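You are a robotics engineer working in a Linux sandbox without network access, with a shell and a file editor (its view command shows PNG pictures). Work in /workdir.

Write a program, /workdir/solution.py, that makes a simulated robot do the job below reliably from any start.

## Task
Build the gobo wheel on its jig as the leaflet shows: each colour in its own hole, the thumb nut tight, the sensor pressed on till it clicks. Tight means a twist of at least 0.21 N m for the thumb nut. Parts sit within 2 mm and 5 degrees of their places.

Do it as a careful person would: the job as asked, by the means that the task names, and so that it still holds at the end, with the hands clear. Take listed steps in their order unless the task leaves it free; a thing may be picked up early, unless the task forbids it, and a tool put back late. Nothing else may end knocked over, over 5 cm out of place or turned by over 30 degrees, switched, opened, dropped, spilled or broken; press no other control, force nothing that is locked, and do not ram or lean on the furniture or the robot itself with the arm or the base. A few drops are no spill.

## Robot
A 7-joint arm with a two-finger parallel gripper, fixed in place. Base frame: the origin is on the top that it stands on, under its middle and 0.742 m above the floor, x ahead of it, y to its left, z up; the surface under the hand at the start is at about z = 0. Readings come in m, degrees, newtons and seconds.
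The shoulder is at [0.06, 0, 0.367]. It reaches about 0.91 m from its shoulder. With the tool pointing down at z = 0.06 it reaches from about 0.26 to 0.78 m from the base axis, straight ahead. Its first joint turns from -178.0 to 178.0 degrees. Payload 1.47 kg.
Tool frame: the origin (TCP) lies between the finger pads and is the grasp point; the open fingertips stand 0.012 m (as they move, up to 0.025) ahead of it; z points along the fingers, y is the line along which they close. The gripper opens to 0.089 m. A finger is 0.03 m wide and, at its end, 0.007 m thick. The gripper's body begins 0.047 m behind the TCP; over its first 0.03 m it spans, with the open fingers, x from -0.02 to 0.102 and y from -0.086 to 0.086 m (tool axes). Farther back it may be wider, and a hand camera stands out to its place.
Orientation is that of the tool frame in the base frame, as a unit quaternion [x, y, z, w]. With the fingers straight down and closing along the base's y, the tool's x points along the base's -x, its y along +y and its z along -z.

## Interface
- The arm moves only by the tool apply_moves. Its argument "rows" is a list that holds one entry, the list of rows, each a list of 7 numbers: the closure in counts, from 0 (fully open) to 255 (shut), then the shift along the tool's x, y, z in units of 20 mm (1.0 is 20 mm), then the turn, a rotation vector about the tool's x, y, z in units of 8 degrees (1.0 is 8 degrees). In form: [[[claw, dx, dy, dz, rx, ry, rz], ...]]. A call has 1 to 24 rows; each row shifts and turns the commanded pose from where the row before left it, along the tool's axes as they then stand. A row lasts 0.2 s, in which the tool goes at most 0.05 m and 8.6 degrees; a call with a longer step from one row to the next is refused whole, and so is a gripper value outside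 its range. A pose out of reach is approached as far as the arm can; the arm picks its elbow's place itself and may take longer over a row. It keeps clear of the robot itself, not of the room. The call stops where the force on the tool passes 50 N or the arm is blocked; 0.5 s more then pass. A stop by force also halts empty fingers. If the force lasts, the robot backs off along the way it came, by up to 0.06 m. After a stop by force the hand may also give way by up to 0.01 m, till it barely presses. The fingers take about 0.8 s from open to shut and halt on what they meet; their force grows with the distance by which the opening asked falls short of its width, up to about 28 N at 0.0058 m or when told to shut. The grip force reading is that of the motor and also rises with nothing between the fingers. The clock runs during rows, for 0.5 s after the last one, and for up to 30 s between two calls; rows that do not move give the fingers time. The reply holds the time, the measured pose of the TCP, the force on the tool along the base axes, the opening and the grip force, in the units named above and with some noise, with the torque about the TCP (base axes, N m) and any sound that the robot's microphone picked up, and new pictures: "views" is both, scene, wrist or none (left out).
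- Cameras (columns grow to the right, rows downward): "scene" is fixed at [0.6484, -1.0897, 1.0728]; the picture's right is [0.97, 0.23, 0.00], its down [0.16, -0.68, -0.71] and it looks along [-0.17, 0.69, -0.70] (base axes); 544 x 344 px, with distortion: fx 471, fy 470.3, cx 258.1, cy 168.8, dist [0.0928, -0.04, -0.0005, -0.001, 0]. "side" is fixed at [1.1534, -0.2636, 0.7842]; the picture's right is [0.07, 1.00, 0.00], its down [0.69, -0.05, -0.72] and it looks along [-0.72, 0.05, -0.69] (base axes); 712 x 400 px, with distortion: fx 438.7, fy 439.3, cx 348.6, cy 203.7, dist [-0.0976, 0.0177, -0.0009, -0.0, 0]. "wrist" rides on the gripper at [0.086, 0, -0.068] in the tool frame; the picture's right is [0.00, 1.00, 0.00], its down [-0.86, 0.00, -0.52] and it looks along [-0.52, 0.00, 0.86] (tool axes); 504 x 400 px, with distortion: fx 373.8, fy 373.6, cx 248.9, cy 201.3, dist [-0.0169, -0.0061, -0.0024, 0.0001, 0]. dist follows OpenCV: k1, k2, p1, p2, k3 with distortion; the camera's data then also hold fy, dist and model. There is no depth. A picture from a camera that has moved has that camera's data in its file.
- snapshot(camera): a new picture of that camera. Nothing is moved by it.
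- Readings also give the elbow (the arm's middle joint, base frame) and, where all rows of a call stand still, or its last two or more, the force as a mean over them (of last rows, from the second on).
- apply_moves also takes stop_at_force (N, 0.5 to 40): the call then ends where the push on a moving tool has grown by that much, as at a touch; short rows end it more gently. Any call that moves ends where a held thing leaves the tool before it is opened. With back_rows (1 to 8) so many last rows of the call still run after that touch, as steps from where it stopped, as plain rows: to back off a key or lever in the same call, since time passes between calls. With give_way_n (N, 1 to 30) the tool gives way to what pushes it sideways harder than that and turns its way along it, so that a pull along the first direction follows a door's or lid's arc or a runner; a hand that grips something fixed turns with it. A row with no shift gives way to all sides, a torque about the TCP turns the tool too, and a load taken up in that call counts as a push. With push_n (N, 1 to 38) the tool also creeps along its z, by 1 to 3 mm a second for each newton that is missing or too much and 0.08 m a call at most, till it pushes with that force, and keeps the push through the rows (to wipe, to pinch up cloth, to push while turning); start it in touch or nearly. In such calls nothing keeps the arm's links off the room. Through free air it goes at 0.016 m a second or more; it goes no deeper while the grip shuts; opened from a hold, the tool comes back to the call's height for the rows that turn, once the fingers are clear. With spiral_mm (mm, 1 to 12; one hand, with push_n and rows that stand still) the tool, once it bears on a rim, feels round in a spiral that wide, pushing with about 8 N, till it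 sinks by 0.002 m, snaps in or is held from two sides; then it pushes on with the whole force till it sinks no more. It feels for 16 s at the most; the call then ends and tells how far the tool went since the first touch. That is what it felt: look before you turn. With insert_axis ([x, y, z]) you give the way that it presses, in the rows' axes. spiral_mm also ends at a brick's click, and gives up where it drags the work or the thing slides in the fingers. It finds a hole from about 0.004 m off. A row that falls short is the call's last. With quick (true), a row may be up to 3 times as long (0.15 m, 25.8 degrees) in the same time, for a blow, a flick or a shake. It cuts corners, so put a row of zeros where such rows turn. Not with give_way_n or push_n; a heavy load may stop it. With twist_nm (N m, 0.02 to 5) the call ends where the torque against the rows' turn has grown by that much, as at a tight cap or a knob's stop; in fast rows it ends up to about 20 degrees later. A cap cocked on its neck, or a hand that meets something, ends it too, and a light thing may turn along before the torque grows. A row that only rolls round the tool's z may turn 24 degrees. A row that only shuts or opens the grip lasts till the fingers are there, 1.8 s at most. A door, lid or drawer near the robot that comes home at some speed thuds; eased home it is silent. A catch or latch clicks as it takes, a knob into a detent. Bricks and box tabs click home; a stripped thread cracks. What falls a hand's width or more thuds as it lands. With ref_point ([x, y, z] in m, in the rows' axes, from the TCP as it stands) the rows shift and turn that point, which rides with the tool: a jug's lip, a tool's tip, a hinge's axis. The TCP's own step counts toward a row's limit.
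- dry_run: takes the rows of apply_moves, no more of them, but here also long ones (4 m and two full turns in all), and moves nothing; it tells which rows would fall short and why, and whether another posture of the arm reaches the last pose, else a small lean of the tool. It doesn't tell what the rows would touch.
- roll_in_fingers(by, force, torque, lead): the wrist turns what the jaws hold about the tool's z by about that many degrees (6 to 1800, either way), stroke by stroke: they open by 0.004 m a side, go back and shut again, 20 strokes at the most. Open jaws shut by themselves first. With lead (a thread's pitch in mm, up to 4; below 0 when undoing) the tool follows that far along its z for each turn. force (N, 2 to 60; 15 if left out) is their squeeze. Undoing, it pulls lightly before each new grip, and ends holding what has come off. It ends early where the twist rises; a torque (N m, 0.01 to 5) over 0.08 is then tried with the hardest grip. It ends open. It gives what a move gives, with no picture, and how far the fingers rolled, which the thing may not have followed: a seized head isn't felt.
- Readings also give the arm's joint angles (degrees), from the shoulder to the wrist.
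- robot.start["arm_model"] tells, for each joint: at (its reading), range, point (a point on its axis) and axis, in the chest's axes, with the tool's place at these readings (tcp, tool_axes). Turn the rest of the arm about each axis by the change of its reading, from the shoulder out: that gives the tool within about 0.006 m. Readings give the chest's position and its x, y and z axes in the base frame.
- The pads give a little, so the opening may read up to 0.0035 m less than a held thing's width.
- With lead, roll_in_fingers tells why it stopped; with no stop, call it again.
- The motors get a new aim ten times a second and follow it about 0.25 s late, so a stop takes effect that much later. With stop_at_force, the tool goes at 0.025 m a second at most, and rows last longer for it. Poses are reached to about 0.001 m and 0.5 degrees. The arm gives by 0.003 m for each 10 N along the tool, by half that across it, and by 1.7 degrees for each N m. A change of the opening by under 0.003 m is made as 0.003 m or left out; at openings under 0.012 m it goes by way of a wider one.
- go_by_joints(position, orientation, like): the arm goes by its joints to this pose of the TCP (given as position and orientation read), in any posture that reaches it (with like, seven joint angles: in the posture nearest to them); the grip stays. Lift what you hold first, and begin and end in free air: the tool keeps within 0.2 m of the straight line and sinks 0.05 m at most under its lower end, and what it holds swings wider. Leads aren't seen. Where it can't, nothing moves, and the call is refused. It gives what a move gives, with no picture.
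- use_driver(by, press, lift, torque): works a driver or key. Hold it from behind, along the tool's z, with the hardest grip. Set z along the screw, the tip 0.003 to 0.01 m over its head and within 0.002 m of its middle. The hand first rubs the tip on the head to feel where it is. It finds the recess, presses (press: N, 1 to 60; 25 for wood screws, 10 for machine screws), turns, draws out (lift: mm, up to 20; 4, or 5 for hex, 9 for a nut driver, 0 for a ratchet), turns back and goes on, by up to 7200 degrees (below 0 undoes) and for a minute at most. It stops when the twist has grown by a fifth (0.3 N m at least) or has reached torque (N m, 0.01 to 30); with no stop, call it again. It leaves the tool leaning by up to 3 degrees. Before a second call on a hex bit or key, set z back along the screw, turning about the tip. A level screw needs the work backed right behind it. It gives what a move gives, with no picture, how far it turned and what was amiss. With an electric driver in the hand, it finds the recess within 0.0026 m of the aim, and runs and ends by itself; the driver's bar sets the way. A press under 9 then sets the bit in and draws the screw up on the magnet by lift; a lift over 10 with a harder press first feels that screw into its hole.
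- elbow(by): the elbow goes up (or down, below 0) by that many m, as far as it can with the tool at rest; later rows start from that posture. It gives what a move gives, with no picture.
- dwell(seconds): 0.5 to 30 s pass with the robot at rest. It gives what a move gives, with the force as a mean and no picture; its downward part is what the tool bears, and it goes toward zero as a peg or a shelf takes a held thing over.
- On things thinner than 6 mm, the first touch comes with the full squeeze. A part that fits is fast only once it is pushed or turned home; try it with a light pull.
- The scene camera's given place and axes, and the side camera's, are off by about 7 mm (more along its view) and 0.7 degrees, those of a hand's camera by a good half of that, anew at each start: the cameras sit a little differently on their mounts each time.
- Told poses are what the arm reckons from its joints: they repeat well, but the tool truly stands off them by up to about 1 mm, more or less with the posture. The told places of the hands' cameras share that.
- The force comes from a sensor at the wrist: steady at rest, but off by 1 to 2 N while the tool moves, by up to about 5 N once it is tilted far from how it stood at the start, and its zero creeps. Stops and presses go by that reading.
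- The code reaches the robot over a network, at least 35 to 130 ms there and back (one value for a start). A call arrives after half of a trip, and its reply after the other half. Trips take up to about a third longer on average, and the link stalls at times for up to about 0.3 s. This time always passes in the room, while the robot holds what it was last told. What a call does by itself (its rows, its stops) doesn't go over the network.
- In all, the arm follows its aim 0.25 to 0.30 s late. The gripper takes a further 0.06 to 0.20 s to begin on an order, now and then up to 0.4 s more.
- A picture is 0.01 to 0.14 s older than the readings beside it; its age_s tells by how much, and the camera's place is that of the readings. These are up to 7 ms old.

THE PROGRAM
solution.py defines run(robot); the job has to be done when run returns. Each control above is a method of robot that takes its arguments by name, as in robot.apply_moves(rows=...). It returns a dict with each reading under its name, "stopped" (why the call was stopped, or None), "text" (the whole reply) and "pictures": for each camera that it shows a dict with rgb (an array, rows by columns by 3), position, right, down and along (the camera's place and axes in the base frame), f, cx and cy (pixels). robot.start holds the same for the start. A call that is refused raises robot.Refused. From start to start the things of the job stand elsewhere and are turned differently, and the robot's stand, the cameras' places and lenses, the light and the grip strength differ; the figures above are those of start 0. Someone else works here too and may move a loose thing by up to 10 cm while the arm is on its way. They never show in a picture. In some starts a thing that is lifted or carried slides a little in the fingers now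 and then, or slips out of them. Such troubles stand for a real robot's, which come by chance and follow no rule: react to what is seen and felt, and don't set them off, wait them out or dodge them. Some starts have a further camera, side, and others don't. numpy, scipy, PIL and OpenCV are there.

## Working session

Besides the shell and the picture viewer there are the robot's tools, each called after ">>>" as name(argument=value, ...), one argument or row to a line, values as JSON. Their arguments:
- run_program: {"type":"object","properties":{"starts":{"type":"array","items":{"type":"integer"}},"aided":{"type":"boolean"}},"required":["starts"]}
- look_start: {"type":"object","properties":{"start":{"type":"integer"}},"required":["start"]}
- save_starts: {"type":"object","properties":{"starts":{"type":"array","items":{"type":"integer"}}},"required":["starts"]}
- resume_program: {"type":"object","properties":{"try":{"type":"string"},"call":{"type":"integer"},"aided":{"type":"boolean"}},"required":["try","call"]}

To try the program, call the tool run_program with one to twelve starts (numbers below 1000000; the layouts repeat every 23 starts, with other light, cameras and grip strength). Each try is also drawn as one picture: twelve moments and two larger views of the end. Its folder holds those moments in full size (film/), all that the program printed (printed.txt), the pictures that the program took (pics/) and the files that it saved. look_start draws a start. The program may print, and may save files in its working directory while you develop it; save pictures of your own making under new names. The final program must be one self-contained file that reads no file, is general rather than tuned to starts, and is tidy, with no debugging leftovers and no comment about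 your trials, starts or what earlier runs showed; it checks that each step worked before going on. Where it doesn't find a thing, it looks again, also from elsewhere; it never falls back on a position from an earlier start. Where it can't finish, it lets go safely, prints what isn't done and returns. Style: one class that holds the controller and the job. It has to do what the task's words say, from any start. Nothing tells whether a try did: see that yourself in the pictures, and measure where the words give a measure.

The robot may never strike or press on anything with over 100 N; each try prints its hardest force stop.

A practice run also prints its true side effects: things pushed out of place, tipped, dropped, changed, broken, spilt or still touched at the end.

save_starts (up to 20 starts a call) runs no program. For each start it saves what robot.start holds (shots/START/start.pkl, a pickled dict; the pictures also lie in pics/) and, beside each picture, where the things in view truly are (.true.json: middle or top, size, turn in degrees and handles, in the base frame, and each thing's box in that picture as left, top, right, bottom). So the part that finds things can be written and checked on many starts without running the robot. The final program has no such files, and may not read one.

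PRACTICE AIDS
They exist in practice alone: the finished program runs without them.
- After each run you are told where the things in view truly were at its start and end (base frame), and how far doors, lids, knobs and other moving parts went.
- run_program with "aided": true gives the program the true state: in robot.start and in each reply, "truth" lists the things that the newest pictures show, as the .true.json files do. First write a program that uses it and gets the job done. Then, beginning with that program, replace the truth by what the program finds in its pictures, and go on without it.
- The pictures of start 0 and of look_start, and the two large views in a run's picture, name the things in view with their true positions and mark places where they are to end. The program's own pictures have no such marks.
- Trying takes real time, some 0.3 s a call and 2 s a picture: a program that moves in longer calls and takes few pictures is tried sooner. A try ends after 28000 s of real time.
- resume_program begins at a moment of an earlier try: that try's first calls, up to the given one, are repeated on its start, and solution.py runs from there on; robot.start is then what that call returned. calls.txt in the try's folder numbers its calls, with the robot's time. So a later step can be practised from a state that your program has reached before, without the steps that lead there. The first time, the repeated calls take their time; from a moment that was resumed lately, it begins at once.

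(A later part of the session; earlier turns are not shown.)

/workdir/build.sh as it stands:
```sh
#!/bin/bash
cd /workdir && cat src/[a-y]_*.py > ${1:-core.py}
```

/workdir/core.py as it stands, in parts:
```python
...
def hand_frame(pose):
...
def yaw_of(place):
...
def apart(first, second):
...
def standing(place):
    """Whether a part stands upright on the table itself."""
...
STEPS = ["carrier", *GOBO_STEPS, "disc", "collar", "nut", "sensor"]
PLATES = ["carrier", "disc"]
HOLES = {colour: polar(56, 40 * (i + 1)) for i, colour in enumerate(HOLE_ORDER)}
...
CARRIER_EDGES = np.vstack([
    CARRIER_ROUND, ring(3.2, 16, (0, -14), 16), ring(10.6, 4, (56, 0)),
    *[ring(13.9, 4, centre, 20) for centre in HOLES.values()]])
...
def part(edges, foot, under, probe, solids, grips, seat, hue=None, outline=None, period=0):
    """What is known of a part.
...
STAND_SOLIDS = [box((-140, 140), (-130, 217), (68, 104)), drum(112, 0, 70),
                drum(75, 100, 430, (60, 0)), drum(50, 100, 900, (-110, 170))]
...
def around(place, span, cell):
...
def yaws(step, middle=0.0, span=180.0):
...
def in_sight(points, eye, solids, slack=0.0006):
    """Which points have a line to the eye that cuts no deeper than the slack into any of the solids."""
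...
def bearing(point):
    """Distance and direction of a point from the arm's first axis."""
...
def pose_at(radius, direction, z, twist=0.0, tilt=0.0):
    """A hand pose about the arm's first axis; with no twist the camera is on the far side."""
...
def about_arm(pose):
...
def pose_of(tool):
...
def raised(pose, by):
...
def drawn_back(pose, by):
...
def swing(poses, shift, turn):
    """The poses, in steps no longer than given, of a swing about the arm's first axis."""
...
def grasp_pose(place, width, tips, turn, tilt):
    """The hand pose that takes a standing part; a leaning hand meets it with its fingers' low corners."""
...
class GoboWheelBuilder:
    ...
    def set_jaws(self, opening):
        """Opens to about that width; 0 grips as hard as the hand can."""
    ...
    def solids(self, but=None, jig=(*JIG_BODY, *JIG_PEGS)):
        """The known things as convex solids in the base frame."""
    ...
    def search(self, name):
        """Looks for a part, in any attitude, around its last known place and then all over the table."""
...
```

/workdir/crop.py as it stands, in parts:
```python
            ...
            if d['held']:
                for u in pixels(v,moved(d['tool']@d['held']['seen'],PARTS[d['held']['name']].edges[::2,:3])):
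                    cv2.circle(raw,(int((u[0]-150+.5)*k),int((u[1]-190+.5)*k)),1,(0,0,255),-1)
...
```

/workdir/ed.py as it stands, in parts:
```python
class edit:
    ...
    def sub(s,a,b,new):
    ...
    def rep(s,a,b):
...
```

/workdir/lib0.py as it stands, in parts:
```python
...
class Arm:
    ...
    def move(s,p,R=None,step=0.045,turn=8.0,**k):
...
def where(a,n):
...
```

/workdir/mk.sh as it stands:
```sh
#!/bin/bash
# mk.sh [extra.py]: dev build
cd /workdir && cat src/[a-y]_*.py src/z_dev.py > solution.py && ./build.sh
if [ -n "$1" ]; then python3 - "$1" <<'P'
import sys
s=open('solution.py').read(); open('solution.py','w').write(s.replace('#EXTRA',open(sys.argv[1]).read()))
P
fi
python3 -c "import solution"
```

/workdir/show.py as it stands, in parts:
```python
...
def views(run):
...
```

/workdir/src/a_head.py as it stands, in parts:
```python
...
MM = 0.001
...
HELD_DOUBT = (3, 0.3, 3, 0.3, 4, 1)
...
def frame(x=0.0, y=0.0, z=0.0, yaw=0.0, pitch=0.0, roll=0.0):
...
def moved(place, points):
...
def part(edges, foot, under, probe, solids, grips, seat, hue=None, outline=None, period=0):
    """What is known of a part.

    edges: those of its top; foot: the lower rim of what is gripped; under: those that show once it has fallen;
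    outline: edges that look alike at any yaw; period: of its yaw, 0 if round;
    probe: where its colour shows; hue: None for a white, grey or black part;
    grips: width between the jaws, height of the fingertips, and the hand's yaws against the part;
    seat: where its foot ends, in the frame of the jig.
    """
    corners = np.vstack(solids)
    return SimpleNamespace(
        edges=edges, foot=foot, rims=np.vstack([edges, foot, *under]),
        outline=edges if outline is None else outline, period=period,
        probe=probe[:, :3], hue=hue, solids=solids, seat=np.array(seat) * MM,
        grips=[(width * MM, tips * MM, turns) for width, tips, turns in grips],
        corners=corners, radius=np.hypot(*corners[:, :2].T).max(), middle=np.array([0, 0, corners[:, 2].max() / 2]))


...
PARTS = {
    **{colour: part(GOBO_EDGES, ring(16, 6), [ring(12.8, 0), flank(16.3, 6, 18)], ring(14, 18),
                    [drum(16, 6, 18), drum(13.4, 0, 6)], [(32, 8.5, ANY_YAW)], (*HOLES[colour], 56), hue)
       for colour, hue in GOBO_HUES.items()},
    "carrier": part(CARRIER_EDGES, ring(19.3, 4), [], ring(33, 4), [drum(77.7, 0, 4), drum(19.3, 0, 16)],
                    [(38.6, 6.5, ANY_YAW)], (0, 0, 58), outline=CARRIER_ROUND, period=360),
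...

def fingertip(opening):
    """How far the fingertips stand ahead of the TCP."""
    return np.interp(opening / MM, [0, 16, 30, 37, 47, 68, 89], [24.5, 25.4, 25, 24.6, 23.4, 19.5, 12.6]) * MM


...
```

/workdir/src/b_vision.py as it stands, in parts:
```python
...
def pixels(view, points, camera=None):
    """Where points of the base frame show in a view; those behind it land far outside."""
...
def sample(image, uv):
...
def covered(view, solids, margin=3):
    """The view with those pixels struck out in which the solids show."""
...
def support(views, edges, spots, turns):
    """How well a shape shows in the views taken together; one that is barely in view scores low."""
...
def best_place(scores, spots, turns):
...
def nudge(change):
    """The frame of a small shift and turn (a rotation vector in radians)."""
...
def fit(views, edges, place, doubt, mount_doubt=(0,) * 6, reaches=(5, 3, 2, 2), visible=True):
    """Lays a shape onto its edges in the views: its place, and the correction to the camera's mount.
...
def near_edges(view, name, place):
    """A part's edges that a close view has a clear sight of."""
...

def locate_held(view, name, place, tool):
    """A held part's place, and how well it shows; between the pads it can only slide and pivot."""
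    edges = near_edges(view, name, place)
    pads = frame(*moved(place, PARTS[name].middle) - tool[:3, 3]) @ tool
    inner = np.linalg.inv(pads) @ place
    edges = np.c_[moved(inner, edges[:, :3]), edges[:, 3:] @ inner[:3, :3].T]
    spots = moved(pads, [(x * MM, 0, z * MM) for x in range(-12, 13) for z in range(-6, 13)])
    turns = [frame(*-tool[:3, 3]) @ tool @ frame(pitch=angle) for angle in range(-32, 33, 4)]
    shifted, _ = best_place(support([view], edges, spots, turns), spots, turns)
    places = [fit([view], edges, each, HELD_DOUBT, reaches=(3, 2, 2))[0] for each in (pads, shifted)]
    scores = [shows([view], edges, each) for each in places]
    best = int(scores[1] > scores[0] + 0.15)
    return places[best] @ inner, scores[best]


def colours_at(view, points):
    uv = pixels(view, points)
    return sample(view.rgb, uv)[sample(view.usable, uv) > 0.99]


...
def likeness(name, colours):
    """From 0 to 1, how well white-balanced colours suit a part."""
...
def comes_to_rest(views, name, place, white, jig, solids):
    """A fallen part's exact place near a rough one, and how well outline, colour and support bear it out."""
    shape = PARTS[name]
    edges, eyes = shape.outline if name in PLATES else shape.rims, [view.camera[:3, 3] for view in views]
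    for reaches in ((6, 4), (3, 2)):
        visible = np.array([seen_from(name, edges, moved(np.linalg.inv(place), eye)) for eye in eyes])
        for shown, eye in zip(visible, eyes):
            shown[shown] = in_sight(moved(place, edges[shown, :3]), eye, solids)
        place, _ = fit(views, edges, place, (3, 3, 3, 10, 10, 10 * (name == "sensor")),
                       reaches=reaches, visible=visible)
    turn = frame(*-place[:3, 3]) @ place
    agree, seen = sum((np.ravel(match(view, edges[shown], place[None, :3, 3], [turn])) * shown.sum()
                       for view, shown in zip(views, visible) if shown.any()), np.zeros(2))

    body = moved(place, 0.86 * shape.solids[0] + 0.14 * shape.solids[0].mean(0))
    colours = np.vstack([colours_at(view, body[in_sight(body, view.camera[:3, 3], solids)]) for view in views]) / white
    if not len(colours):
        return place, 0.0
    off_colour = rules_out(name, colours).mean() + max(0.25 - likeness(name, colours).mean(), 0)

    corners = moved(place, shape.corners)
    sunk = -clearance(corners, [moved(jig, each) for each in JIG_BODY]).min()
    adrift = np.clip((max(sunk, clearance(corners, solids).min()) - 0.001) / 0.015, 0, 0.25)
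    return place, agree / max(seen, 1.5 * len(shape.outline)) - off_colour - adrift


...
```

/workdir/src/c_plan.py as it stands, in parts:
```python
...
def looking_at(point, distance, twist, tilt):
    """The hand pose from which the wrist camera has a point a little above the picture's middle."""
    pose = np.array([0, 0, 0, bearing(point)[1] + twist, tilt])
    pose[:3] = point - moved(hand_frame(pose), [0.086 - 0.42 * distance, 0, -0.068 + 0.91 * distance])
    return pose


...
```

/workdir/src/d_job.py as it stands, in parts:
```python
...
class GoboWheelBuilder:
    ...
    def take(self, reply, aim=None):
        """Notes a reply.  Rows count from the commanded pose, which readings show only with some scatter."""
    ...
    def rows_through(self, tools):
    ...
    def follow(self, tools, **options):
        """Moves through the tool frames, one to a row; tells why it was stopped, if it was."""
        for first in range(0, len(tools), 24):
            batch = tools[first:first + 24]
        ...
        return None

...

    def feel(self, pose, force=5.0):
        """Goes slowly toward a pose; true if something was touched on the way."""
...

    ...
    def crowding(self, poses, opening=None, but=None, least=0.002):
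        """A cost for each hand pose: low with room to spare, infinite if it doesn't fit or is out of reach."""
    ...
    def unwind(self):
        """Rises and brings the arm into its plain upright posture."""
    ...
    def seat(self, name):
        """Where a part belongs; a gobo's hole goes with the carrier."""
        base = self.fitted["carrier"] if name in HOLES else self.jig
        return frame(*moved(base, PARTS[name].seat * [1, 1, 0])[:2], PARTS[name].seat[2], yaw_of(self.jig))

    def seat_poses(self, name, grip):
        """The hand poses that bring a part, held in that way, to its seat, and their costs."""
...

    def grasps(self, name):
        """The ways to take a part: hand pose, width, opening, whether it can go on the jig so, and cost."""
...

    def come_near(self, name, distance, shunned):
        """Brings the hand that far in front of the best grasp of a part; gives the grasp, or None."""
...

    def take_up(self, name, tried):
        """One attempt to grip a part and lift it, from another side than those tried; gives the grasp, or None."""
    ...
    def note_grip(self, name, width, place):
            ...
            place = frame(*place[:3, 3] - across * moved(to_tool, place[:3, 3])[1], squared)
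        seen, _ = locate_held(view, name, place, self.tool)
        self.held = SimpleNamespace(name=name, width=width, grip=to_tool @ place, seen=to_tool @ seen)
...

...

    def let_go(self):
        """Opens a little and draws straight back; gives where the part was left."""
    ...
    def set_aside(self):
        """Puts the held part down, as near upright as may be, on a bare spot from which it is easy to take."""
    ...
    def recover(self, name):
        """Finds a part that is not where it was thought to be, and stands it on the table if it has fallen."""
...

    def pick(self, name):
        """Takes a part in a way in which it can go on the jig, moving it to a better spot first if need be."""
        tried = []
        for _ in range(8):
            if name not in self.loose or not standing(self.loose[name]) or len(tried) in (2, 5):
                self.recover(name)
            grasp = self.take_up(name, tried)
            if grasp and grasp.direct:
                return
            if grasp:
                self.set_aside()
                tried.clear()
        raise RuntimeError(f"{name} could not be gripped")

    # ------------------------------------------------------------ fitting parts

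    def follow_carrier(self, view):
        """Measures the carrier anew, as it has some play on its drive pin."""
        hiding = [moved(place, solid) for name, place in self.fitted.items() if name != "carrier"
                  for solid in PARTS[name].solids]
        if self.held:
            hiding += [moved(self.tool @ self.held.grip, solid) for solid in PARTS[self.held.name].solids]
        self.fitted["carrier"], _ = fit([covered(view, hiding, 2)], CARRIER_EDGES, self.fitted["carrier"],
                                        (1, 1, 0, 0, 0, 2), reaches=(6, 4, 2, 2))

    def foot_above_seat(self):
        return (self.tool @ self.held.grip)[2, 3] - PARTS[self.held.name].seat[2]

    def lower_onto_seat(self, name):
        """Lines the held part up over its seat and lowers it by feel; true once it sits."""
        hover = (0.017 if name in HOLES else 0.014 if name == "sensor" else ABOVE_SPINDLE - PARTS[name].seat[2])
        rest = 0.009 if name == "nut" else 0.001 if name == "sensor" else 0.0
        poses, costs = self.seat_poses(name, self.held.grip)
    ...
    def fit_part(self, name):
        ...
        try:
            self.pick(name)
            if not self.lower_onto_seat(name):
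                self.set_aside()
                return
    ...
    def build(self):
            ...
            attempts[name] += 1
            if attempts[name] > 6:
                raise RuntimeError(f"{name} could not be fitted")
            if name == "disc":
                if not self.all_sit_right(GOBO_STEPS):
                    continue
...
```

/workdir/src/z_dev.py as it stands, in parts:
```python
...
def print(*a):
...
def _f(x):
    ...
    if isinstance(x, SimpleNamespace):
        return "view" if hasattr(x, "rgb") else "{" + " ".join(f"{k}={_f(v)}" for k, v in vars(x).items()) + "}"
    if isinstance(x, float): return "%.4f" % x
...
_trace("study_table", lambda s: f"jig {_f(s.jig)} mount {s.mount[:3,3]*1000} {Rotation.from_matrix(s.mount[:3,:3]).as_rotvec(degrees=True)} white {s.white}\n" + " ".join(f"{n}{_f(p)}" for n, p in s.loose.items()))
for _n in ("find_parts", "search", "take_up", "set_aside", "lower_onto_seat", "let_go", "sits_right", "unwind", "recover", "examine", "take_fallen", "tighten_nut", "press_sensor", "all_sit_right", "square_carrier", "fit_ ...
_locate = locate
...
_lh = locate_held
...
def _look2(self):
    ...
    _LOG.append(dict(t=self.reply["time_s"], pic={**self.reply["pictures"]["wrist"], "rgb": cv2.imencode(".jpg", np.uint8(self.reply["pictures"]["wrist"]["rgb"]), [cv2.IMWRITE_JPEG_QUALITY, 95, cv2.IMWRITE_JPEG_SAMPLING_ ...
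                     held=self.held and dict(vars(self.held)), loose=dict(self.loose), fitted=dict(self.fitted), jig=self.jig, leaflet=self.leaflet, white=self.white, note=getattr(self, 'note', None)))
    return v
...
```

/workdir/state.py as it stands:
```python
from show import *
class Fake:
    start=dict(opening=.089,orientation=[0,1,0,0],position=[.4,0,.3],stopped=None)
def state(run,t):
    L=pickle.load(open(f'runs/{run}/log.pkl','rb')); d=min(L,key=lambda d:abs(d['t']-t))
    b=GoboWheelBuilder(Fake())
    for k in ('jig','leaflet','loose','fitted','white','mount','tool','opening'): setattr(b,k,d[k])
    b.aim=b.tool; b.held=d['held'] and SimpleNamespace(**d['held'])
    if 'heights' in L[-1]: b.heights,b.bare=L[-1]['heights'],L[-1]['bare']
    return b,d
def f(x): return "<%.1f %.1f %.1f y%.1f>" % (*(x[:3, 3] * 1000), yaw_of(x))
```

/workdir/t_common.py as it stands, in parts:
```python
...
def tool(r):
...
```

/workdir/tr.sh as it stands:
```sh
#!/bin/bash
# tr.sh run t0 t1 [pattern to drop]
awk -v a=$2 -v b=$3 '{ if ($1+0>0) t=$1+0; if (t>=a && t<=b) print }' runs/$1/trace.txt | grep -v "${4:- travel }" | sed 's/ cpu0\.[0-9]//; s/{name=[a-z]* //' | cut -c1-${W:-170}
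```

>>> resume_program(
  try="016_start109",
  call=276,
  aided=true,
)

```text
start 109: the program ran to its end; ended at 400 s after 8 calls; force stops 0; side effects: gobo yellow is still touched; picture: runs/017_start109/film.png
truly, at the start (base frame, m): gobo carrier middle [0.712, -0.364, 0.008], turned -174.0 degrees; red gobo middle [0.314, -0.23, 0.009], turned 165.0 degrees; white gobo middle [0.113, -0.169, 0.009], turned 112.0 degrees; green gobo middle [0.277, -0.143, 0.009], turned 19.0 degrees; orange gobo middle [0.365, -0.088, 0.009], turned -169.0 degrees; purple gobo middle [0.236, -0.226, 0.009], turned 110.0 degrees; yellow gobo middle [0.458, 0.112, 0.009], turned 11.0 degrees; blue gobo middle [0.302, 0.147, 0.009], turned -143.0 degrees; pink gobo middle [0.346, -0.301, 0.009], turned 11.0 degrees; retaining disc middle [0.522, -0.5, 0.007], turned -129.0 degrees; nylon collar middle [0.466, -0.384, 0.005], turned -53.0 degrees; thumb nut middle [0.421, -0.033, 0.007], turned 156.0 degrees; index sensor middle [0.614, -0.078, 0.011], turned -69.0 degrees; leaflet middle [0.25, -0.502, 0.133], turned 136.0 degrees
truly, at the end (base frame, m): gobo carrier middle [0.54, -0.256, 0.066], turned 137.0 degrees; red gobo middle [0.484, -0.253, 0.065], turned 134.0 degrees; white gobo middle [0.495, -0.289, 0.065], turned 169.0 degrees; green gobo middle [0.528, -0.31, 0.065], turned 52.0 degrees; orange gobo middle [0.565, -0.305, 0.065], turned 163.0 degrees; purple gobo middle [0.236, -0.226, 0.009], turned 110.0 degrees; yellow gobo middle [0.698, 0.177, 0.599], turned -9.0 degrees; blue gobo middle [0.57, -0.209, 0.065], turned 167.0 degrees; pink gobo middle [0.533, -0.2, 0.065], turned 11.0 degrees; retaining disc middle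 [0.522, -0.5, 0.007], turned -129.0 degrees; nylon collar middle [0.466, -0.384, 0.005], turned -53.0 degrees; thumb nut middle [0.421, -0.033, 0.007], turned 156.0 degrees; index sensor middle [0.614, -0.078, 0.011], turned -69.0 degrees
[56.8, 28.5, -68.1, 74.5, -149.6, -84.5, 157.5] [0.4926, 0.1204, 0.4514] 0.0328
would fall short: row 4 (row 4: joint 7 at its end (1 is at the shoulder); short by 0.021 m and 2.0 degrees; another posture of the arm reaches the last pose)
refused it found no way there; nothing moved
30 [56.7, 27.7, -68.6, 71.7, -143.1, -68.8, 157.0]
refused it found no way there; nothing moved
50 [58.4, 23.7, -68.6, 72.6, -137.6, -51.2, 153.1]
refused it found no way there; nothing moved
70 [61.1, 16.1, -65.7, 77.3, -131.8, -31.2, 144.2]
refused it found no way there; nothing moved
```

```bash
cd /workdir; ./tr.sh 016_start109 215 274 | grep -v HELD | cut -c1-130 | grep "follow_carrier\|feel\|sits\|locate carrier"; ./tr.sh 016_start109 120 150 | grep  "locate carrier\|let_go" | cut -c1-130
```

```text
 226.1 feel (-60.4 -280.7 24.2 y-113.2 t-12.0 tw0) 4 -> True (-60.9 -280.7 35.8 y-113.1 t-12.0 tw0) F[-0.1, 0.5, 0.7] o32.8 foot-5
 238.7 feel (-60.9 -280.8 33.4 y250.0 t0.0 tw3) -> False (-60.5 -281.3 34.1 y-110.0 t0.0 tw3) F[-0.2, 0.5, -0.1] o48.4
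 253.2 follow_carrier view -> None <-0.2 0.7 58.0 y5.1 t0.0>
 255.8 feel (500.7 -295.6 87.1 y-30.0 t0.1 tw4) 4 -> True (500.3 -295.9 93.5 y-30.1 t-0.1 tw4) F[-1.3, 0.8, 0.1] o32.8 foot3.4
 257.7 follow_carrier view -> None <-0.1 -0.1 58.0 y4.7 t0.0>
 260.3 feel (500.9 -294.7 87.1 y-30.0 t0.1 tw4) 4 -> True (500.6 -294.9 93.3 y-30.1 t-0.1 tw4) F[-0.7, 0.6, -0.5] o32.8 foot3.2
 273.1 feel (495.3 -288.8 87.1 y-29.3 t0.7 tw4) 4 -> True (495.6 -288.7 89.2 y-28.9 t0.4 tw5) F[-1.1, 0.5, 1.1] o32.8 foot-0.9
   locate carrier [ 0.1432 -0.387 ] 0.1 0.87
 146.8 let_go -> <540.4 -255.3 58.6 y140.0 t0.1> 
   locate carrier [0.3358 0.4752] 4.3 0.75
```

```bash
cd /workdir; cat > shifts.py <<'E'
import re,sys,glob,numpy as np
for f in sorted(glob.glob(f'runs/{sys.argv[1]}*/trace.txt')):
    T=open(f).read(); m=re.search(r'study_table.*\n(.*)',T)
    if not m: continue
    P={n:np.array([float(x),float(y)]) for n,x,y in re.findall(r'(\w+)<(\S+) (\S+) ',m.group(1))}
    j=re.search(r'jig <(\S+) (\S+) \S+ y(\S+)',T); x,y,a=map(float,j.groups())
    out=f'{f[5:17]} jig r{np.hypot(x-60,y):.0f} post r{np.hypot(x-60+94*np.cos(np.radians(a)),y+94*np.sin(np.radians(a))):.0f} n{len(P)}'
    for n,p in P.items():
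        m=re.search(rf'note_grip {n} \S+ <(\S+) (\S+) ',T)
        if m:
            d=np.linalg.norm(np.array(m.groups(),float)-p)
            if d>8: out+=f' {n}:{d:.0f}'
    print(out)
E
python3 shifts.py 01; grep -B6 "take_up.*None" runs/016_start107/trace.txt runs/016_start102/trace.txt -h | cut -c1-160
```

```text
012_start0/t jig r358 post r439 n13
012_start1/t jig r480 post r398 n13 orange:58
012_start2/t jig r374 post r457 n13
012_start3/t jig r343 post r279 n13
013_start0/t jig r358 post r439 n13
013_start1/t jig r476 post r394 n13
013_start2/t jig r374 post r457 n13
013_start3/t jig r340 post r276 n13 yellow:82
013_start4/t jig r313 post r390 n13
013_start5/t jig r473 post r382 n13 orange:89
013_start6/t jig r268 post r328 n13
013_start7/t jig r379 post r451 n13 orange:61
014_start1/t jig r477 post r394 n13
014_start10/ jig r390 post r470 n13
014_start11/ jig r519 post r430 n13 white:71
014_start3/t jig r340 post r276 n13
014_start5/t jig r473 post r382 n13 yellow:100
014_start6/t jig r268 post r328 n13 carrier:51
014_start8/t jig r259 post r321 n13 green:62
014_start9/t jig r486 post r402 n13
015_start0/t jig r358 post r439 n13
015_start12/ jig r419 post r503 n13
015_start13/ jig r468 post r380 n13
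015_start2/t jig r374 post r457 n13 pink:9 disc:12
016_start100 jig r258 post r319 n13
016_start101 jig r486 post r401 n13
016_start102 jig r391 post r471 n13 orange:62
016_start103 jig r518 post r428 n13
016_start104 jig r419 post r503 n13
016_start105 jig r469 post r380 n13
016_start106 jig r253 post r320 n13
016_start107 jig r505 post r422 n13 purple:72
016_start108 jig r293 post r363 n12
016_start109 jig r544 post r452 n13
016_start110 jig r284 post r352 n13
016_start111 jig r545 post r459 n13
 287.9 find_parts [view] -> {'blue', 'collar', 'nut'}  cpu0.8
 291.3 travel (446.8 144.2 69.4 y80.0 t0.0 tw60) (446.8 144.2 33.4 y80.0 t0.0 tw60) -> True q[39, 23, -16, 139, 20, 19, -74] cpu0.0
   locate blue [-0.3385  0.0121] 0.0 0.42
 295.3 feel (446.4 144.2 33.4 y80.0 t0.0 tw60) -> False (446.7 144.0 33.6 y80.0 t0.1 tw60) F[0.4, -0.4, -0.1] o48.1 cpu0.0
   locate blue [0.7412 3.827 ] 0.0 0.10
 298.1 note_grip blue 0.0320 <446.4 144.2 0.0 y0.0 t0.0> -> False None o32.8 cpu0.0
 300.4 take_up blue [80.0000] -> None  cpu1.3
--
 303.4 find_parts [view] -> {'blue', 'collar', 'nut'}  cpu0.9
 306.8 travel (446.8 144.0 69.4 y40.0 t0.0 tw20) (446.8 144.0 33.4 y40.0 t0.0 tw20) -> True q[46, 24, -22, 139, 26, 21, -39] cpu0.0
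   locate blue [0.1379 0.1942] 0.0 0.54
 310.9 feel (446.9 144.2 33.4 y40.0 t0.0 tw20) -> False (447.0 144.2 33.1 y40.0 t0.1 tw20) F[0.5, 0.1, -0.2] o48.4 cpu0.0
   locate blue [4.3729 3.1743] 0.0 0.17
 312.9 note_grip blue 0.0320 <446.9 144.2 0.0 y0.0 t0.0> -> False None o32.8 cpu0.1
 315.6 take_up blue [80.0000 40.0000] -> None  cpu1.5
--
 430.1 sits_right yellow view -106.5520 -> True  cpu0.0
 430.1 fit_part yellow -> None  cpu2.1
 433.0 travel (233.5 297.1 153.4 y60.0 t0.0 tw0) (233.5 297.1 33.4 y60.0 t0.0 tw0) -> True q[39, -4, 22, 154, 3, 29, -2] cpu0.0
 433.8 find_parts [view] -> {'sensor', 'purple'}  cpu0.8
 437.2 travel (233.5 296.9 69.4 y60.0 t0.0 tw0) (233.5 296.9 33.4 y60.0 t0.0 tw0) -> True q[42, 16, 14, 153, -18, 12, 13] cpu0.0
   locate purple [-5.8265 -5.3265] 0.0 0.01
 438.0 take_up purple [60.0000] -> None  cpu1.1
--
 135.9 sits_right carrier view -52.1981 -> True  cpu0.0
 135.9 fit_part carrier -> None  cpu7.3
 138.2 travel (600.6 -54.8 153.4 y350.0 t0.0 tw-4) (600.6 -54.8 33.4 y350.0 t0.0 tw-4) -> True q[25, 32, -34, 110, 24, 46, -12] cpu0.1
 139.0 find_parts [view] -> {'collar', 'sensor', 'orange'}  cpu1.0
 142.7 travel (599.1 -55.7 69.4 y350.0 t0.0 tw-4) (599.1 -55.7 33.4 y350.0 t0.0 tw-4) -> True q[20, 42, -27, 109, 31, 36, -16] cpu0.0
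   locate orange [ 5.829  -5.7364] 0.0 0.08
 143.5 take_up orange [350.0000] -> None  cpu1.5
```

```bash
cd /workdir; ./tr.sh 016_start107 315 400 | cut -c1-150 | head -30; python3 show.py 016_start107 287 360 0.8
```

```text
 315.6 take_up blue [80.0000 40.0000] -> None  cpu1.5
 331.1 find_parts [view view view] -> {'blue', 'purple', 'disc', 'sensor', 'collar', 'nut'}  cpu2.5
   fallen blue 3 30 <446.5 143.4 0.7 y-0.1 t2.8> 0.90 <446.9 143.0 21.1 y-179.0 t165.2> 0.79 <447.0 143.5 17.2 y-60.0 t151.9> 0.44 cpu10
   fallen blue 3 15 <447.2 144.0 0.4 y-0.0 t0.0> 0.84 <447.1 143.7 24.1 y-180.0 t178.5> 0.61 <439.9 144.1 22.5 y179.8 t142.4> 0.54 cpu5
 363.8 examine blue [0.4468 0.1436 0.0097] -> True  cpu5.2
 363.8 search blue -> None  cpu17.8
 363.8 recover blue -> None  cpu17.8
 377.6 find_parts [view] -> {'blue', 'sensor', 'nut'}  cpu1.0
   locate blue [-0.1098  0.4113] 0.0 0.84
 385.4 feel (447.2 144.6 33.4 y260.0 t0.0 tw-120) -> False (447.2 144.8 33.2 y-100.0 t-0.0 tw-120) F[0.6, -0.2, 0.1] o48.4
   locate blue [ 0.0464 -0.2603] 0.0 0.74
   HELD blue [ 1.3212  0.0653 -0.931 ] 0.9 0.75
 388.0 note_grip blue 0.0320 <447.2 144.6 0.0 y0.0 t0.0> -> True width=0.0320 grip=<0.4 -0.1 33.4 y-100.0 t180.0> seen=<1.7 -0.0 32.5 y-100.0 t179.1>}
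 389.3 take_up blue [80.0000 40.0000 260.0000] -> {pose=(447.3 144.2 33.4 y260.0 t0.0 tw-120) width=0.0320 opening=0.0480 direct=True cost=8.0460}  cp
   WAY 4 0.160
   HELD blue [-0.0258  0.2508 -0.0534] 0.0 0.72
 395.6 check_grip view -> True width=0.0320 grip=<0.4 -0.1 33.4 y-100.0 t180.0> seen=<1.7 -0.0 32.5 y-100.0 t179.1>} o32.8
 395.6 follow_carrier view -> None <0.2 0.5 58.0 y1.1 t0.0>
 398.5 feel (489.6 294.9 86.4 y23.3 t0.0 tw-11) 4 -> True (490.1 295.0 89.3 y23.3 t0.0 tw-11) F[0.2, -0.9, 2.4] o32.8 foot-0.1
 398.5 lower_onto_seat blue -> True 
```

View /workdir/v/a.png

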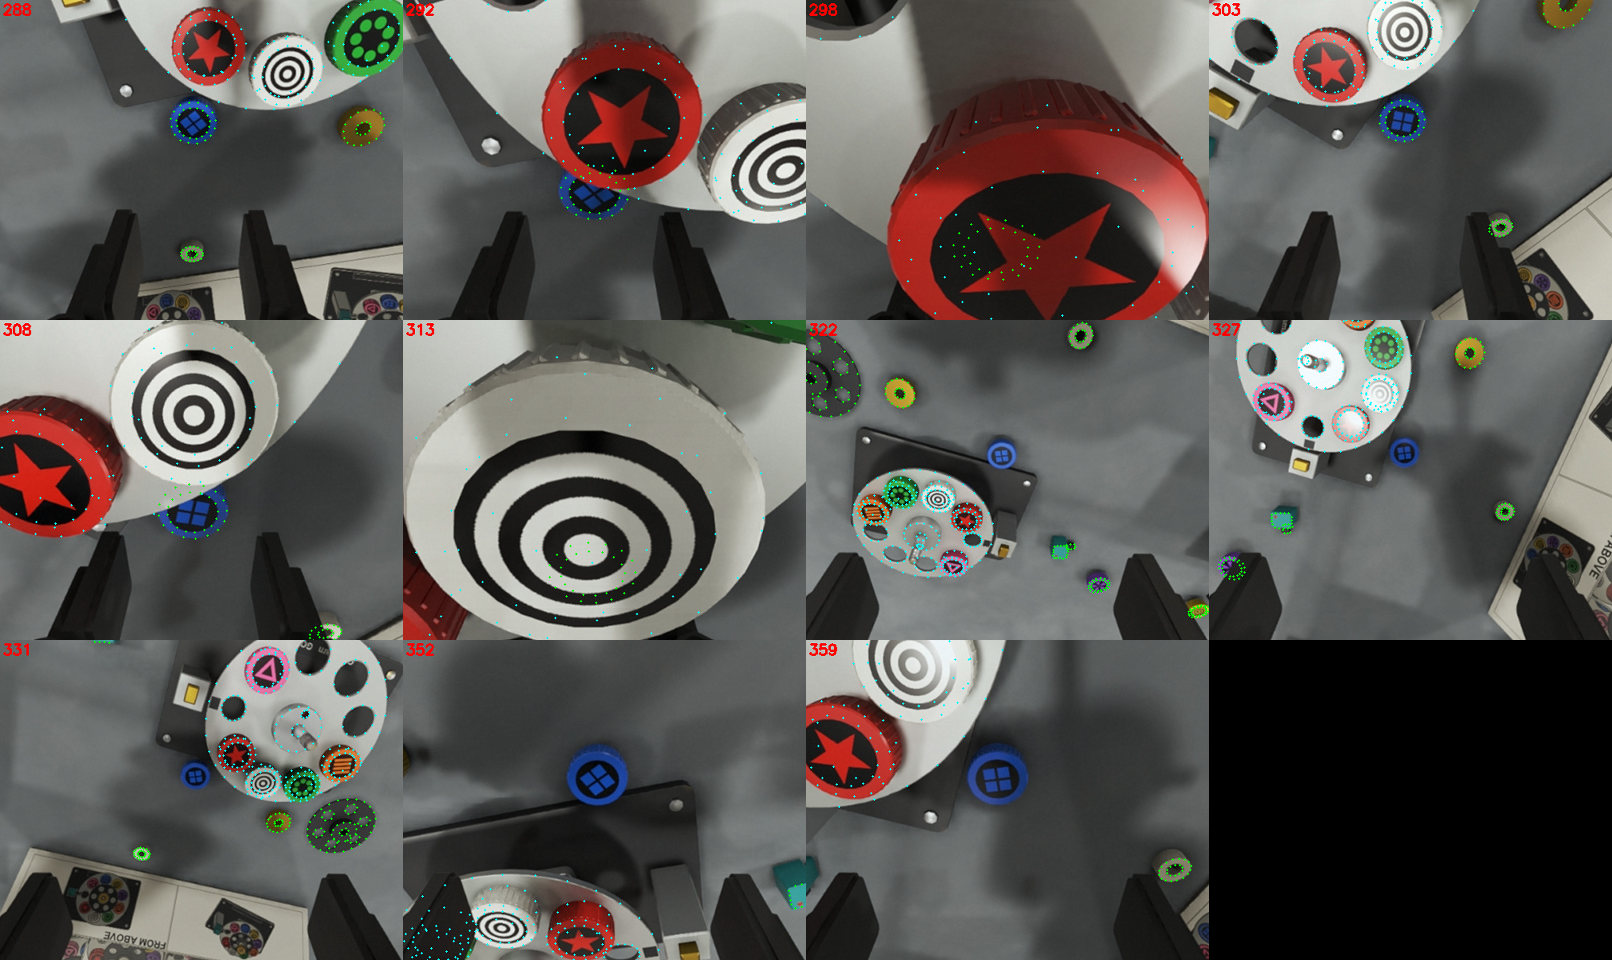

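```bash
cd /workdir; cp -r src src_bak4; cat ed.py; python3 - <<'E'
from ed import *
with edit('a_head.py') as e:
    e.rep('''def fingertip(opening):''','''WRIST_CAMERA = np.array([0.086, 0, -0.068])


def fingertip(opening):''')
with edit('c_plan.py') as e:
    e.rep('''[0.086 - 0.42 * distance, 0, -0.068 + 0.91 * distance])
    return pose
''','''WRIST_CAMERA + distance * np.array([-0.42, 0, 0.91]))
    return pose


def between(start, end, shift, turn):
    """The frames, in steps no longer than given, of a straight move."""
    change = np.linalg.inv(start) @ end
    change = np.r_[change[:3, 3], Rotation.from_matrix(change[:3, :3]).as_rotvec()]
    count = int(max(np.linalg.norm(change[:3]) / shift, np.degrees(np.linalg.norm(change[3:])) / turn)) + 1
    return [start @ nudge(change * (i + 1) / count) for i in range(count)]
''')
with edit('b_vision.py') as e:
    e.sub('def locate_held(','def colours_at(','''def stayed_put(before, after, name, place):
    """Whether a held part, at that place in the first view, shows at the same pixels in the second."""
    outline = covered(before, [moved(place, solid) for solid in PARTS[name].solids], 2).usable < before.usable
    pattern = before.field[..., :2] * outline[..., None]
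    scores = cv2.matchTemplate(np.float32(after.field[..., :2]), np.float32(pattern[30:-30, 3:-3]), cv2.TM_CCORR)
    return scores[28:33].max() == scores.max()


def locate_held(view, name, place, tool, white):
    """A held part's place; between the pads it can only slide and pivot."""
    shape, edges = PARTS[name], near_edges(view, name, place)
    pads = frame(*moved(place, shape.middle) - tool[:3, 3]) @ tool
    inner = np.linalg.inv(pads) @ place
    edges = np.c_[moved(inner, edges[:, :3]), edges[:, 3:] @ inner[:3, :3].T]
    spots = moved(pads, [(x * MM, 0, z * MM) for x in range(-12, 13) for z in range(-6, 13)])
    turns = [frame(*-tool[:3, 3]) @ tool @ frame(pitch=angle) for angle in range(-32, 33, 4)]
    scores = support([view], edges, spots, turns)
    scores -= np.abs(np.arange(-32, 33, 4))[:, None] / 150 + np.linalg.norm(spots - pads[:3, 3], axis=1) / 0.07
    foreign = np.float32(likeness(name, view.rgb / white) < 0.3) * view.usable
    for row, turn in zip(scores, turns):
        row -= sample(foreign, pixels(view, spots[:, None] + moved(turn @ inner, shape.core))).mean(1)
    return fit([view], edges, best_place(scores, spots, turns)[0], HELD_DOUBT, reaches=(3, 2, 2))[0] @ inner


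''')
    e.rep('''    body = moved(place, 0.86 * shape.solids[0] + 0.14 * shape.solids[0].mean(0))
''','''    body = moved(place, shape.core)
''')
with edit('a_head.py') as e:
    e.rep('''        corners=corners, radius=np.hypot(*corners[:, :2].T).max(), middle=np.array([0, 0, corners[:, 2].max() / 2]))''',
'''        corners=corners, core=0.86 * solids[0] + 0.14 * solids[0].mean(0),
        radius=np.hypot(*corners[:, :2].T).max(), middle=np.array([0, 0, corners[:, 2].max() / 2]))''')
E
./build.sh; cat t_common.py; cat > t19.py <<'E'
from show import *
import glob
for run in sorted(glob.glob('runs/016*')):
    V=views(run[5:]); out=[]
    for (d0,v0),(d,v) in zip(V,V[1:]):
        if d['held'] and not d0['held'] and 'seen' in d['held']:
            h=d['held']; n=h['name']
            st=stayed_put(v0,v,n,d0['tool']@h['grip'])
            a=np.linalg.inv(d0['tool'])@locate_held(v0,n,d0['tool']@h['grip'],d0['tool'],d['white'])
            b=np.linalg.inv(d['tool'])@locate_held(v,n,d['tool']@a,d['tool'],d['white'])
            c=np.linalg.inv(a)@b; sh=np.linalg.norm(c[:3,3])*1e3; an=np.degrees(np.arccos(min(1,c[2,2])))
            if not st or sh>1.2 or an>3: out.append('%s@%.0f %s %.1f %.1f'%(n,d['t'],st,sh,an))
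    print(run[5:],out)
E
python3 t19.py
```

```text
class edit:
    def __init__(s,p): s.p='/workdir/src/'+p; s.s=open(s.p).read()
    def __enter__(s): return s
    def __exit__(s,t,*a):
        if t is None: open(s.p,'w').write(s.s)
    def sub(s,a,b,new):
        i=s.s.index(a); j=s.s.index(b,i) if b else len(s.s); s.s=s.s[:i]+new+s.s[j:]
    def rep(s,a,b):
        assert a in s.s,a; s.s=s.s.replace(a,b)
import subprocess; subprocess.run('./build.sh')
from core import *
from dev import survey,struth
from mont import mont
import time,pickle,sys
np.set_printoptions(precision=3,suppress=True,linewidth=200)
def tool(r):
    T=np.eye(4); T[:3,:3]=Rotation.from_quat(r['orientation']).as_matrix(); T[:3,3]=r['position']; return T
def sviews(s):
    st,Rr=survey(s)
    return [covered(make_view(r['pictures']['wrist']),[moved(tool(r),f) for f in finger_solids(r['opening'])]+STAND_SOLIDS) for r in Rr]
def bgr(v): return np.ascontiguousarray(v.rgb[...,::-1].clip(0,255).astype(np.uint8))
def draw(v,pts,im=None,col=(0,255,0)):
    im=bgr(v) if im is None else im
    for u in pixels(v,pts).round().astype(int):
        if abs(u).max()<5000: cv2.circle(im,tuple(map(int,u)),1,col,-1)
    return im
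TN={'gobo carrier':'carrier','retaining disc':'disc','nylon collar':'collar','thumb nut':'nut','index sensor':'sensor'}
def ptruth(s):
    o={}
    for n,t in struth(s).items():
        k=TN.get(n,n.split()[0] if n.endswith('gobo') else None)
        if k:
            xy=np.array(t['centre'][:2])
            if k=='sensor': xy=xy+polar(.0062,t['yaw'])
            o[k]=(xy,t['yaw'])
    return o
def kind(n): return 'gobo' if n in HOLES else n
016_start100 []
016_start101 ['white@213 True 1.5 3.1', 'collar@412 True 0.8 4.6', 'sensor@628 True 0.7 4.5']
016_start102 []
016_start103 ['green@182 True 1.4 0.2']
016_start104 []
016_start105 ['collar@425 True 1.3 4.7']
016_start106 []
016_start107 ['collar@519 True 1.4 0.8', 'sensor@773 True 1.1 4.6', 'sensor@804 True 1.0 4.5', 'sensor@838 True 1.0 4.8', 'sensor@869 True 1.8 4.8', 'sensor@900 True 0.4 4.5']
016_start108 []
016_start109 ['collar@640 True 1.0 4.9', 'sensor@926 True 1.7 5.1']
016_start110 ['sensor@721 True 1.5 5.1']
016_start111 ['collar@471 True 1.2 3.7']
```

```bash
cd /workdir; python3 - <<'E'
from ed import *
with edit('d_job.py') as e:
    e.sub('''        for first in range(0, len(tools), 24):''','''    def feel(''','''        while tools:
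            tools = between(self.aim, tools[0], 0.048, 8.4) + tools[1:]
            batch, tools = tools[:24], tools[24:]
            if self.take(self.robot.apply_moves(rows=[self.rows_through(batch)], **options), batch[-1])["stopped"]:
                return self.reply["stopped"]
        return None

    def straight(self, pose, step=0.02, **options):
        return self.follow(between(self.aim, hand_frame(pose), step, 6), **options)

''')
    e.rep('''        base = self.fitted["carrier"] if name in HOLES else self.jig''','''        base = self.fitted.get("carrier", self.jig) if name in HOLES else self.jig''')
    e.sub('''    def grasps(self, name):''','''    def come_near(''','''    def seat_costs(self, name, poses):
        """For each of these like grasps of a part, the cost of the best way onto its seat."""
        costs = [self.seat_poses(name, np.linalg.inv(hand_frame(pose)) @ self.loose[name])[1].min()
                 for pose in (poses if PARTS[name].period == 360 else poses[:1])]
        return np.resize(costs, len(poses))

    def keeps_in_view(self, name, poses):
        """From which hand poses nothing hides a part from the wrist camera."""
        cameras, solids = np.array([moved(hand_frame(pose), WRIST_CAMERA) for pose in poses]), self.solids(name)
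        top = moved(self.loose[name], PARTS[name].probe[::8])
        return np.all([in_sight(cameras, point, STAND_SOLIDS + solids) for point in top], 0)

    def grasps(self, name):
        """The ways to take a part: hand pose, width, opening, whether it can go on the jig so, and cost.

        A part goes on the jig in a leaning hand only where an upright one can't reach its seat.
        """
        found, upright_reaches = [], name in (*PLATES, "collar", "nut")
        for tilt, (width, tips, turns) in product((0, 12, -12, 22, -22, 32, -32, 42, 50), PARTS[name].grips):
            detour = 10 + abs(tilt) / 5
            if tilt and upright_reaches and min((each.cost for each in found), default=np.inf) < detour:
                break
            poses = [grasp_pose(self.loose[name], width, tips, turn, tilt) for turn in turns]
            onward = np.full(len(poses), np.inf)
            if not tilt or (abs(tilt) < 25 and not upright_reaches):
                onward = self.seat_costs(name, poses)
                upright_reaches |= not tilt and np.isfinite(onward).any()
            in_view = self.keeps_in_view(name, poses)
            for spare, penalty in ((0.016, 0), (0.008, 2)):
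                costs = np.maximum(*(self.crowding([drawn_back(pose, back) for pose in poses], width + spare, name)
                                     for back in (0, 0.035)))
                costs += penalty + np.where(np.isfinite(onward), np.minimum(onward / 4, 5) + abs(tilt) / 10, detour)
                found += [SimpleNamespace(pose=poses[i], width=width, opening=width + spare, cost=costs[i],
                                          direct=np.isfinite(onward[i]))
                          for i in np.flatnonzero(in_view & np.isfinite(costs))]
        return found

''')
    e.sub('''        seen, _ = locate_held(view, name, place, self.tool)''','''    def let_go(''','''        self.held = SimpleNamespace(name=name, width=width, grip=to_tool @ place, view=view, tool=self.tool)
        del self.loose[name]
        return True

    def check_grip(self, view):
        """Follows a part that has slid in the fingers; false if it has swung too far to be fitted so."""
        held = self.held
        if stayed_put(held.view, view, held.name, held.tool @ held.grip):
            return True
        before, now = (np.linalg.inv(tool) @ locate_held(each, held.name, tool @ held.grip, tool, self.white)
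                       for each, tool in ((held.view, held.tool), (view, self.tool)))
        change = now @ np.linalg.inv(before)
        held.grip, held.view, held.tool = change @ held.grip, view, self.tool
        return change[2, 2] > np.cos(np.radians(8))

''')
    e.rep('''    def pick(self, name):
        """Takes a part in a way in which it can go on the jig, moving it to a better spot first if need be."""
        tried = []
        for _ in range(8):
            if name not in self.loose or not standing(self.loose[name]) or len(tried) in (2, 5):
                self.recover(name)
            grasp = self.take_up(name, tried)
            if grasp and grasp.direct:
                return
            if grasp:
                self.set_aside()
                tried.clear()
        raise RuntimeError(f"{name} could not be gripped")
''','''    def pick(self, name):
        """Takes a part from the table; tells whether it can go on the jig as it is held."""
        tried = []
        for _ in range(7):
            if abs(self.reply["joint angles"][4]) > 100:
                self.unwind()
            if name not in self.loose or not standing(self.loose[name]) or len(tried) in (2, 5):
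                self.recover(name)
            grasp = self.take_up(name, tried)
            if grasp:
                return grasp.direct
        raise RuntimeError(f"{name} could not be gripped")

    def hemmed_in(self, name):
        """Whether the parts that go on the jig before it would leave the hand little room to take a part."""
        if name not in self.loose or apart(self.loose[name], self.jig) > 0.25:
            return False
        fitted, self.fitted = self.fitted, {each: self.seat(each) for each in STEPS[:STEPS.index(name)]}
        cost = min((each.cost for each in self.grasps(name)), default=np.inf)
        self.fitted = fitted
        return cost > 15

    def make_room(self):
        """Moves those parts away from the jig that the wheel would hem in."""
        for name in STEPS[1:]:
            if self.hemmed_in(name) and self.grasps(name):
                try:
                    self.pick(name)
                    self.set_aside()
                except Slipped:
                    self.recover(name)
''')
    e.rep('''            self.pick(name)
            if not self.lower_onto_seat(name):
''','''            if not (self.pick(name) and self.lower_onto_seat(name)):
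''')
    e.rep('''            if attempts[name] > 6:''','''            if attempts[name] > 8:''')
    e.rep('''            if name == "disc":
''','''            if name == "carrier":
                self.make_room()
            if name == "disc":
''')
    e.sub('''        self.fitted["carrier"], _ = fit(''','''    def foot_above_seat''','''        views, spots = [covered(view, hiding, 2)], around(self.seat("carrier"), 0.001, 0.001)
        turns = yaws(0.5, yaw_of(self.jig), 8)
        place, _ = best_place(support(views, CARRIER_EDGES, spots, turns), spots, turns)
        self.fitted["carrier"], _ = fit(views, CARRIER_EDGES, place, (1, 1, 0, 0, 0, 2), reaches=(3, 2, 2))

''')
with edit('z_dev.py') as e:
    e.sub('def locate_held(','_ff = ','''def locate_held(view, name, place, tool, white):
    r = _lh(view, name, place, tool, white); print("   HELD", name, (r[:3, 3] - place[:3, 3]) @ tool[:3, :3] * 1000, "%.1f" % (np.degrees(np.arccos(min(1, r[:3, 2] @ place[:3, 2]))))); return r
''')
    e.rep('held=self.held and dict(vars(self.held))','held=self.held and {k: x for k, x in vars(self.held).items() if k != "view"}')
    e.rep('for k, v in vars(x).items())','for k, v in vars(x).items() if k not in ("view", "tool"))')
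    e.rep('"square_carrier", "fit_part")','"square_carrier", "fit_part", "hemmed_in")')
E
sed -i "s/d\['held'\]\['seen'\]/d['held']['grip']/" crop.py
./mk.sh; cat > t20.py <<'E'
from state import *
import glob
for run in sorted(glob.glob('runs/016*')):
    b,d=state(run[5:],85); b.held=None; out=[]; t0=time.time()
    if len(b.loose)<12: b,d=state(run[5:],112); b.held=None
    for n in STEPS[1:]:
        if n not in b.loose: continue
        now=min((g.cost for g in b.grasps(n)),default=np.inf) if apart(b.loose[n],b.jig)<.25 else -1
        b.fitted={e:b.seat(e) for e in STEPS[:STEPS.index(n)]}
        G=b.grasps(n); g=min(G,key=lambda g:g.cost) if G else None
        b.fitted={}
        if g is None: out.append(f'{n} d{apart(b.loose[n],b.jig):.2f} now{now:.0f} NONE')
        elif g.cost>6 or g.pose[4]: out.append(f'{n} d{apart(b.loose[n],b.jig):.2f} now{now:.0f} c{g.cost:.0f} t{g.pose[4]:.0f} {"D" if g.direct else ""}')
    print(run[5:],'; '.join(out),'%.0fs'%(time.time()-t0),flush=True)
E
timeout 560 python3 t20.py
```

```text
016_start100 yellow d0.44 now-1 c3 t-12 D; purple d0.34 now-1 c10 t0  5s
016_start101 white d0.38 now-1 c16 t-32 ; blue d0.11 now3 c8 t0 D; disc d0.25 now-1 c12 t12  4s
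016_start102 pink d0.44 now-1 c18 t42 ; blue d0.39 now-1 c14 t22  4s
016_start103 disc d0.27 now-1 c12 t12  3s
016_start104 white d0.31 now-1 c12 t12 ; pink d0.40 now-1 c12 t12 ; blue d0.38 now-1 c12 t12 ; purple d0.36 now-1 c14 t22  4s
016_start105 blue d0.09 now6 c13 t0 D; purple d0.33 now-1 c16 t-32  4s
016_start106 orange d0.09 now24 NONE; blue d0.17 now12 c12 t-12 ; yellow d0.41 now-1 c3 t-12 D; purple d0.28 now-1 c5 t-12 D 8s
016_start107 green d0.14 now6 c9 t0 D; white d0.38 now-1 c12 t-12 ; blue d0.11 now6 c11 t0 D 3s
016_start108 white d0.15 now14 c14 t-22  4s
016_start109 white d0.44 now-1 c14 t-12  3s
016_start110  3s
016_start111 green d0.35 now-1 c12 t-12 ; pink d0.11 now6 c8 t0 D; purple d0.44 now-1 c16 t-32 ; disc d0.26 now-1 c16 t32  4s
```

```bash
cd /workdir; cat > x_exp.py <<'E'
def _main(b):
    r=b.robot; P=_bi.print
    b.unwind(); b.set_jaws(0.039)
    cur=pose_of(b.aim)
    def ok(goal):
        t=r.dry_run(rows=[b.rows_through([hand_frame(p) for p in swing([cur,pose_at(.33,bearing(goal)[1],.16,about_arm(goal)[3]),raised(goal,.04),goal],.15,30)])])['text']
        return 'fall short' not in t,t
    for d in (-35,-80,20):
      for z in (0.09,0.033):
        for tw in (0,-60,90,130):
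            for rad in np.arange(.22,.14,-.01):
                o,t=ok(pose_at(rad,d,z,tw))
                if not o: break
            P(d,z,tw,'fails at %.3f'%rad,t[17:120])
    for yaw in (0,16,90,106,180): P(yaw,ok(np.array([.169,.1856,.0895,yaw,0]))[1][:150])
E
./mk.sh x_exp.py
```

```text
(no output)
```

>>> run_program(
  starts=[100],
  aided=true,
)

```text
start 100: the program ran to its end; ended at 26 s after 150 calls; force stops 0; side effects: none; picture: runs/018_start100/film.png
truly, at the start (base frame, m): gobo carrier middle [0.018, 0.332, 0.008], turned 60.0 degrees; red gobo middle [0.537, 0.43, 0.009], turned -129.0 degrees; white gobo middle [0.473, 0.294, 0.009], turned 71.0 degrees; green gobo middle [0.497, 0.136, 0.009], turned 3.0 degrees; orange gobo middle [0.421, 0.198, 0.009], turned -33.0 degrees; purple gobo middle [0.543, 0.308, 0.009], turned -117.0 degrees; yellow gobo middle [0.613, -0.014, 0.009], turned 122.0 degrees; blue gobo middle [0.561, 0.194, 0.009], turned 117.0 degrees; pink gobo middle [0.369, 0.139, 0.009], turned 174.0 degrees; retaining disc middle [0.257, 0.32, 0.007], turned -4.0 degrees; nylon collar middle [0.488, 0.242, 0.005], turned 96.0 degrees; thumb nut middle [0.391, 0.051, 0.007], turned 135.0 degrees; index sensor middle [0.624, 0.122, 0.011], turned 164.0 degrees; leaflet middle [0.38, 0.596, 0.133], turned -5.0 degrees
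truly, at the end (base frame, m): gobo carrier middle [0.018, 0.332, 0.008], turned 60.0 degrees; red gobo middle [0.537, 0.43, 0.009], turned -129.0 degrees; white gobo middle [0.473, 0.294, 0.009], turned 71.0 degrees; green gobo middle [0.497, 0.136, 0.009], turned 3.0 degrees; orange gobo middle [0.421, 0.198, 0.009], turned -33.0 degrees; purple gobo middle [0.543, 0.308, 0.009], turned -117.0 degrees; yellow gobo middle [0.613, -0.014, 0.009], turned 122.0 degrees; blue gobo middle [0.561, 0.194, 0.009], turned 117.0 degrees; pink gobo middle [0.369, 0.139, 0.009], turned 174.0 degrees; retaining disc middle [0.257, 0.32, 0.007], turned -4.0 degrees; nylon collar middle [0.488, 0.242, 0.005], turned 96.0 degrees; thumb nut middle [0.391, 0.051, 0.007], turned 135.0 degrees; index sensor middle [0.624, 0.122, 0.011], turned 164.0 degrees
would meet the robot's body; short by 0.02 m and 0.0 degrees; no clear posture r
-35 0.033 130 fails at 0.180  row 8 (row 8: the arm would meet the robot's body; short by 0.024 m and 0.0 degrees; no clear posture 
-80 0.09 0 fails at 0.180  row 9 (row 9: the arm would meet the robot's body; short by 0.017 m and 0.0 degrees; another posture o
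-80 0.09 -60 fails at 0.180  row 9 (row 9: the arm would meet the robot's body; short by 0.019 m and 0.0 degrees; another posture o
-80 0.09 90 fails at 0.180  row 9, 10 (row 9: the arm would meet the robot's body; short by 0.016 m and 0.0 degrees; another postu
-80 0.09 130 fails at 0.180  row 9 (row 9: the arm would meet the robot's body; short by 0.017 m and 0.0 degrees; another posture o
-80 0.033 0 fails at 0.160  row 10 (row 10: the arm would meet the robot's body; short by 0.012 m and 0.0 degrees; no clear postur
-80 0.033 -60 fails at 0.180  row 10 (row 10: the arm would meet the robot's body; short by 0.033 m and 0.0 degrees; no clear postur
-80 0.033 90 fails at 0.200  row 10 (row 10: joint 4 at its end (1 is at the shoulder); short by 0.038 m and 0.0 degrees; no clear 
-80 0.033 130 fails at 0.180  row 10 (row 10: the arm would meet the robot's body; short by 0.034 m and 0.0 degrees; no clear postur
20 0.09 0 fails at 0.170  row 5 (row 5: joint 4 at its end (1 is at the shoulder); short by 0.01 m and 0.0 degrees; another post
20 0.09 -60 fails at 0.170  row 5 (row 5: joint 4 at its end (1 is at the shoulder); short by 0.01 m and 0.0 degrees; another post
20 0.09 90 fails at 0.170  row 5 (row 5: joint 4 at its end (1 is at the shoulder); short by 0.01 m and 0.0 degrees; another post
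20 0.09 130 fails at 0.170  row 6 (row 6: joint 4 at its end (1 is at the shoulder); short by 0.01 m and 0.0 degrees; another post
20 0.033 0 fails at 0.150 each
20 0.033 -60 fails at 0.150 each
20 0.033 90 fails at 0.150  row 5, 6 (row 5: the arm would meet the robot's body; short by 0.007 m and 0.0 degrees; no clear postu
20 0.033 130 fails at 0.170  row 7 (row 7: the arm would meet the robot's body; short by 0.006 m and 0.0 degrees; no clear posture 
0 every row is in reach
16 every row is in reach
90 would fall short: row 5 (row 5: the arm would meet the robot's body; short by 0.031 m and 0.0 degrees; no clear posture reaches the last pose from her
106 would fall short: row 5 (row 5: the arm would meet the robot's body; short by 0.035 m and 0.0 degrees; no clear posture reaches the last pose from her
180 every row is in reach
```

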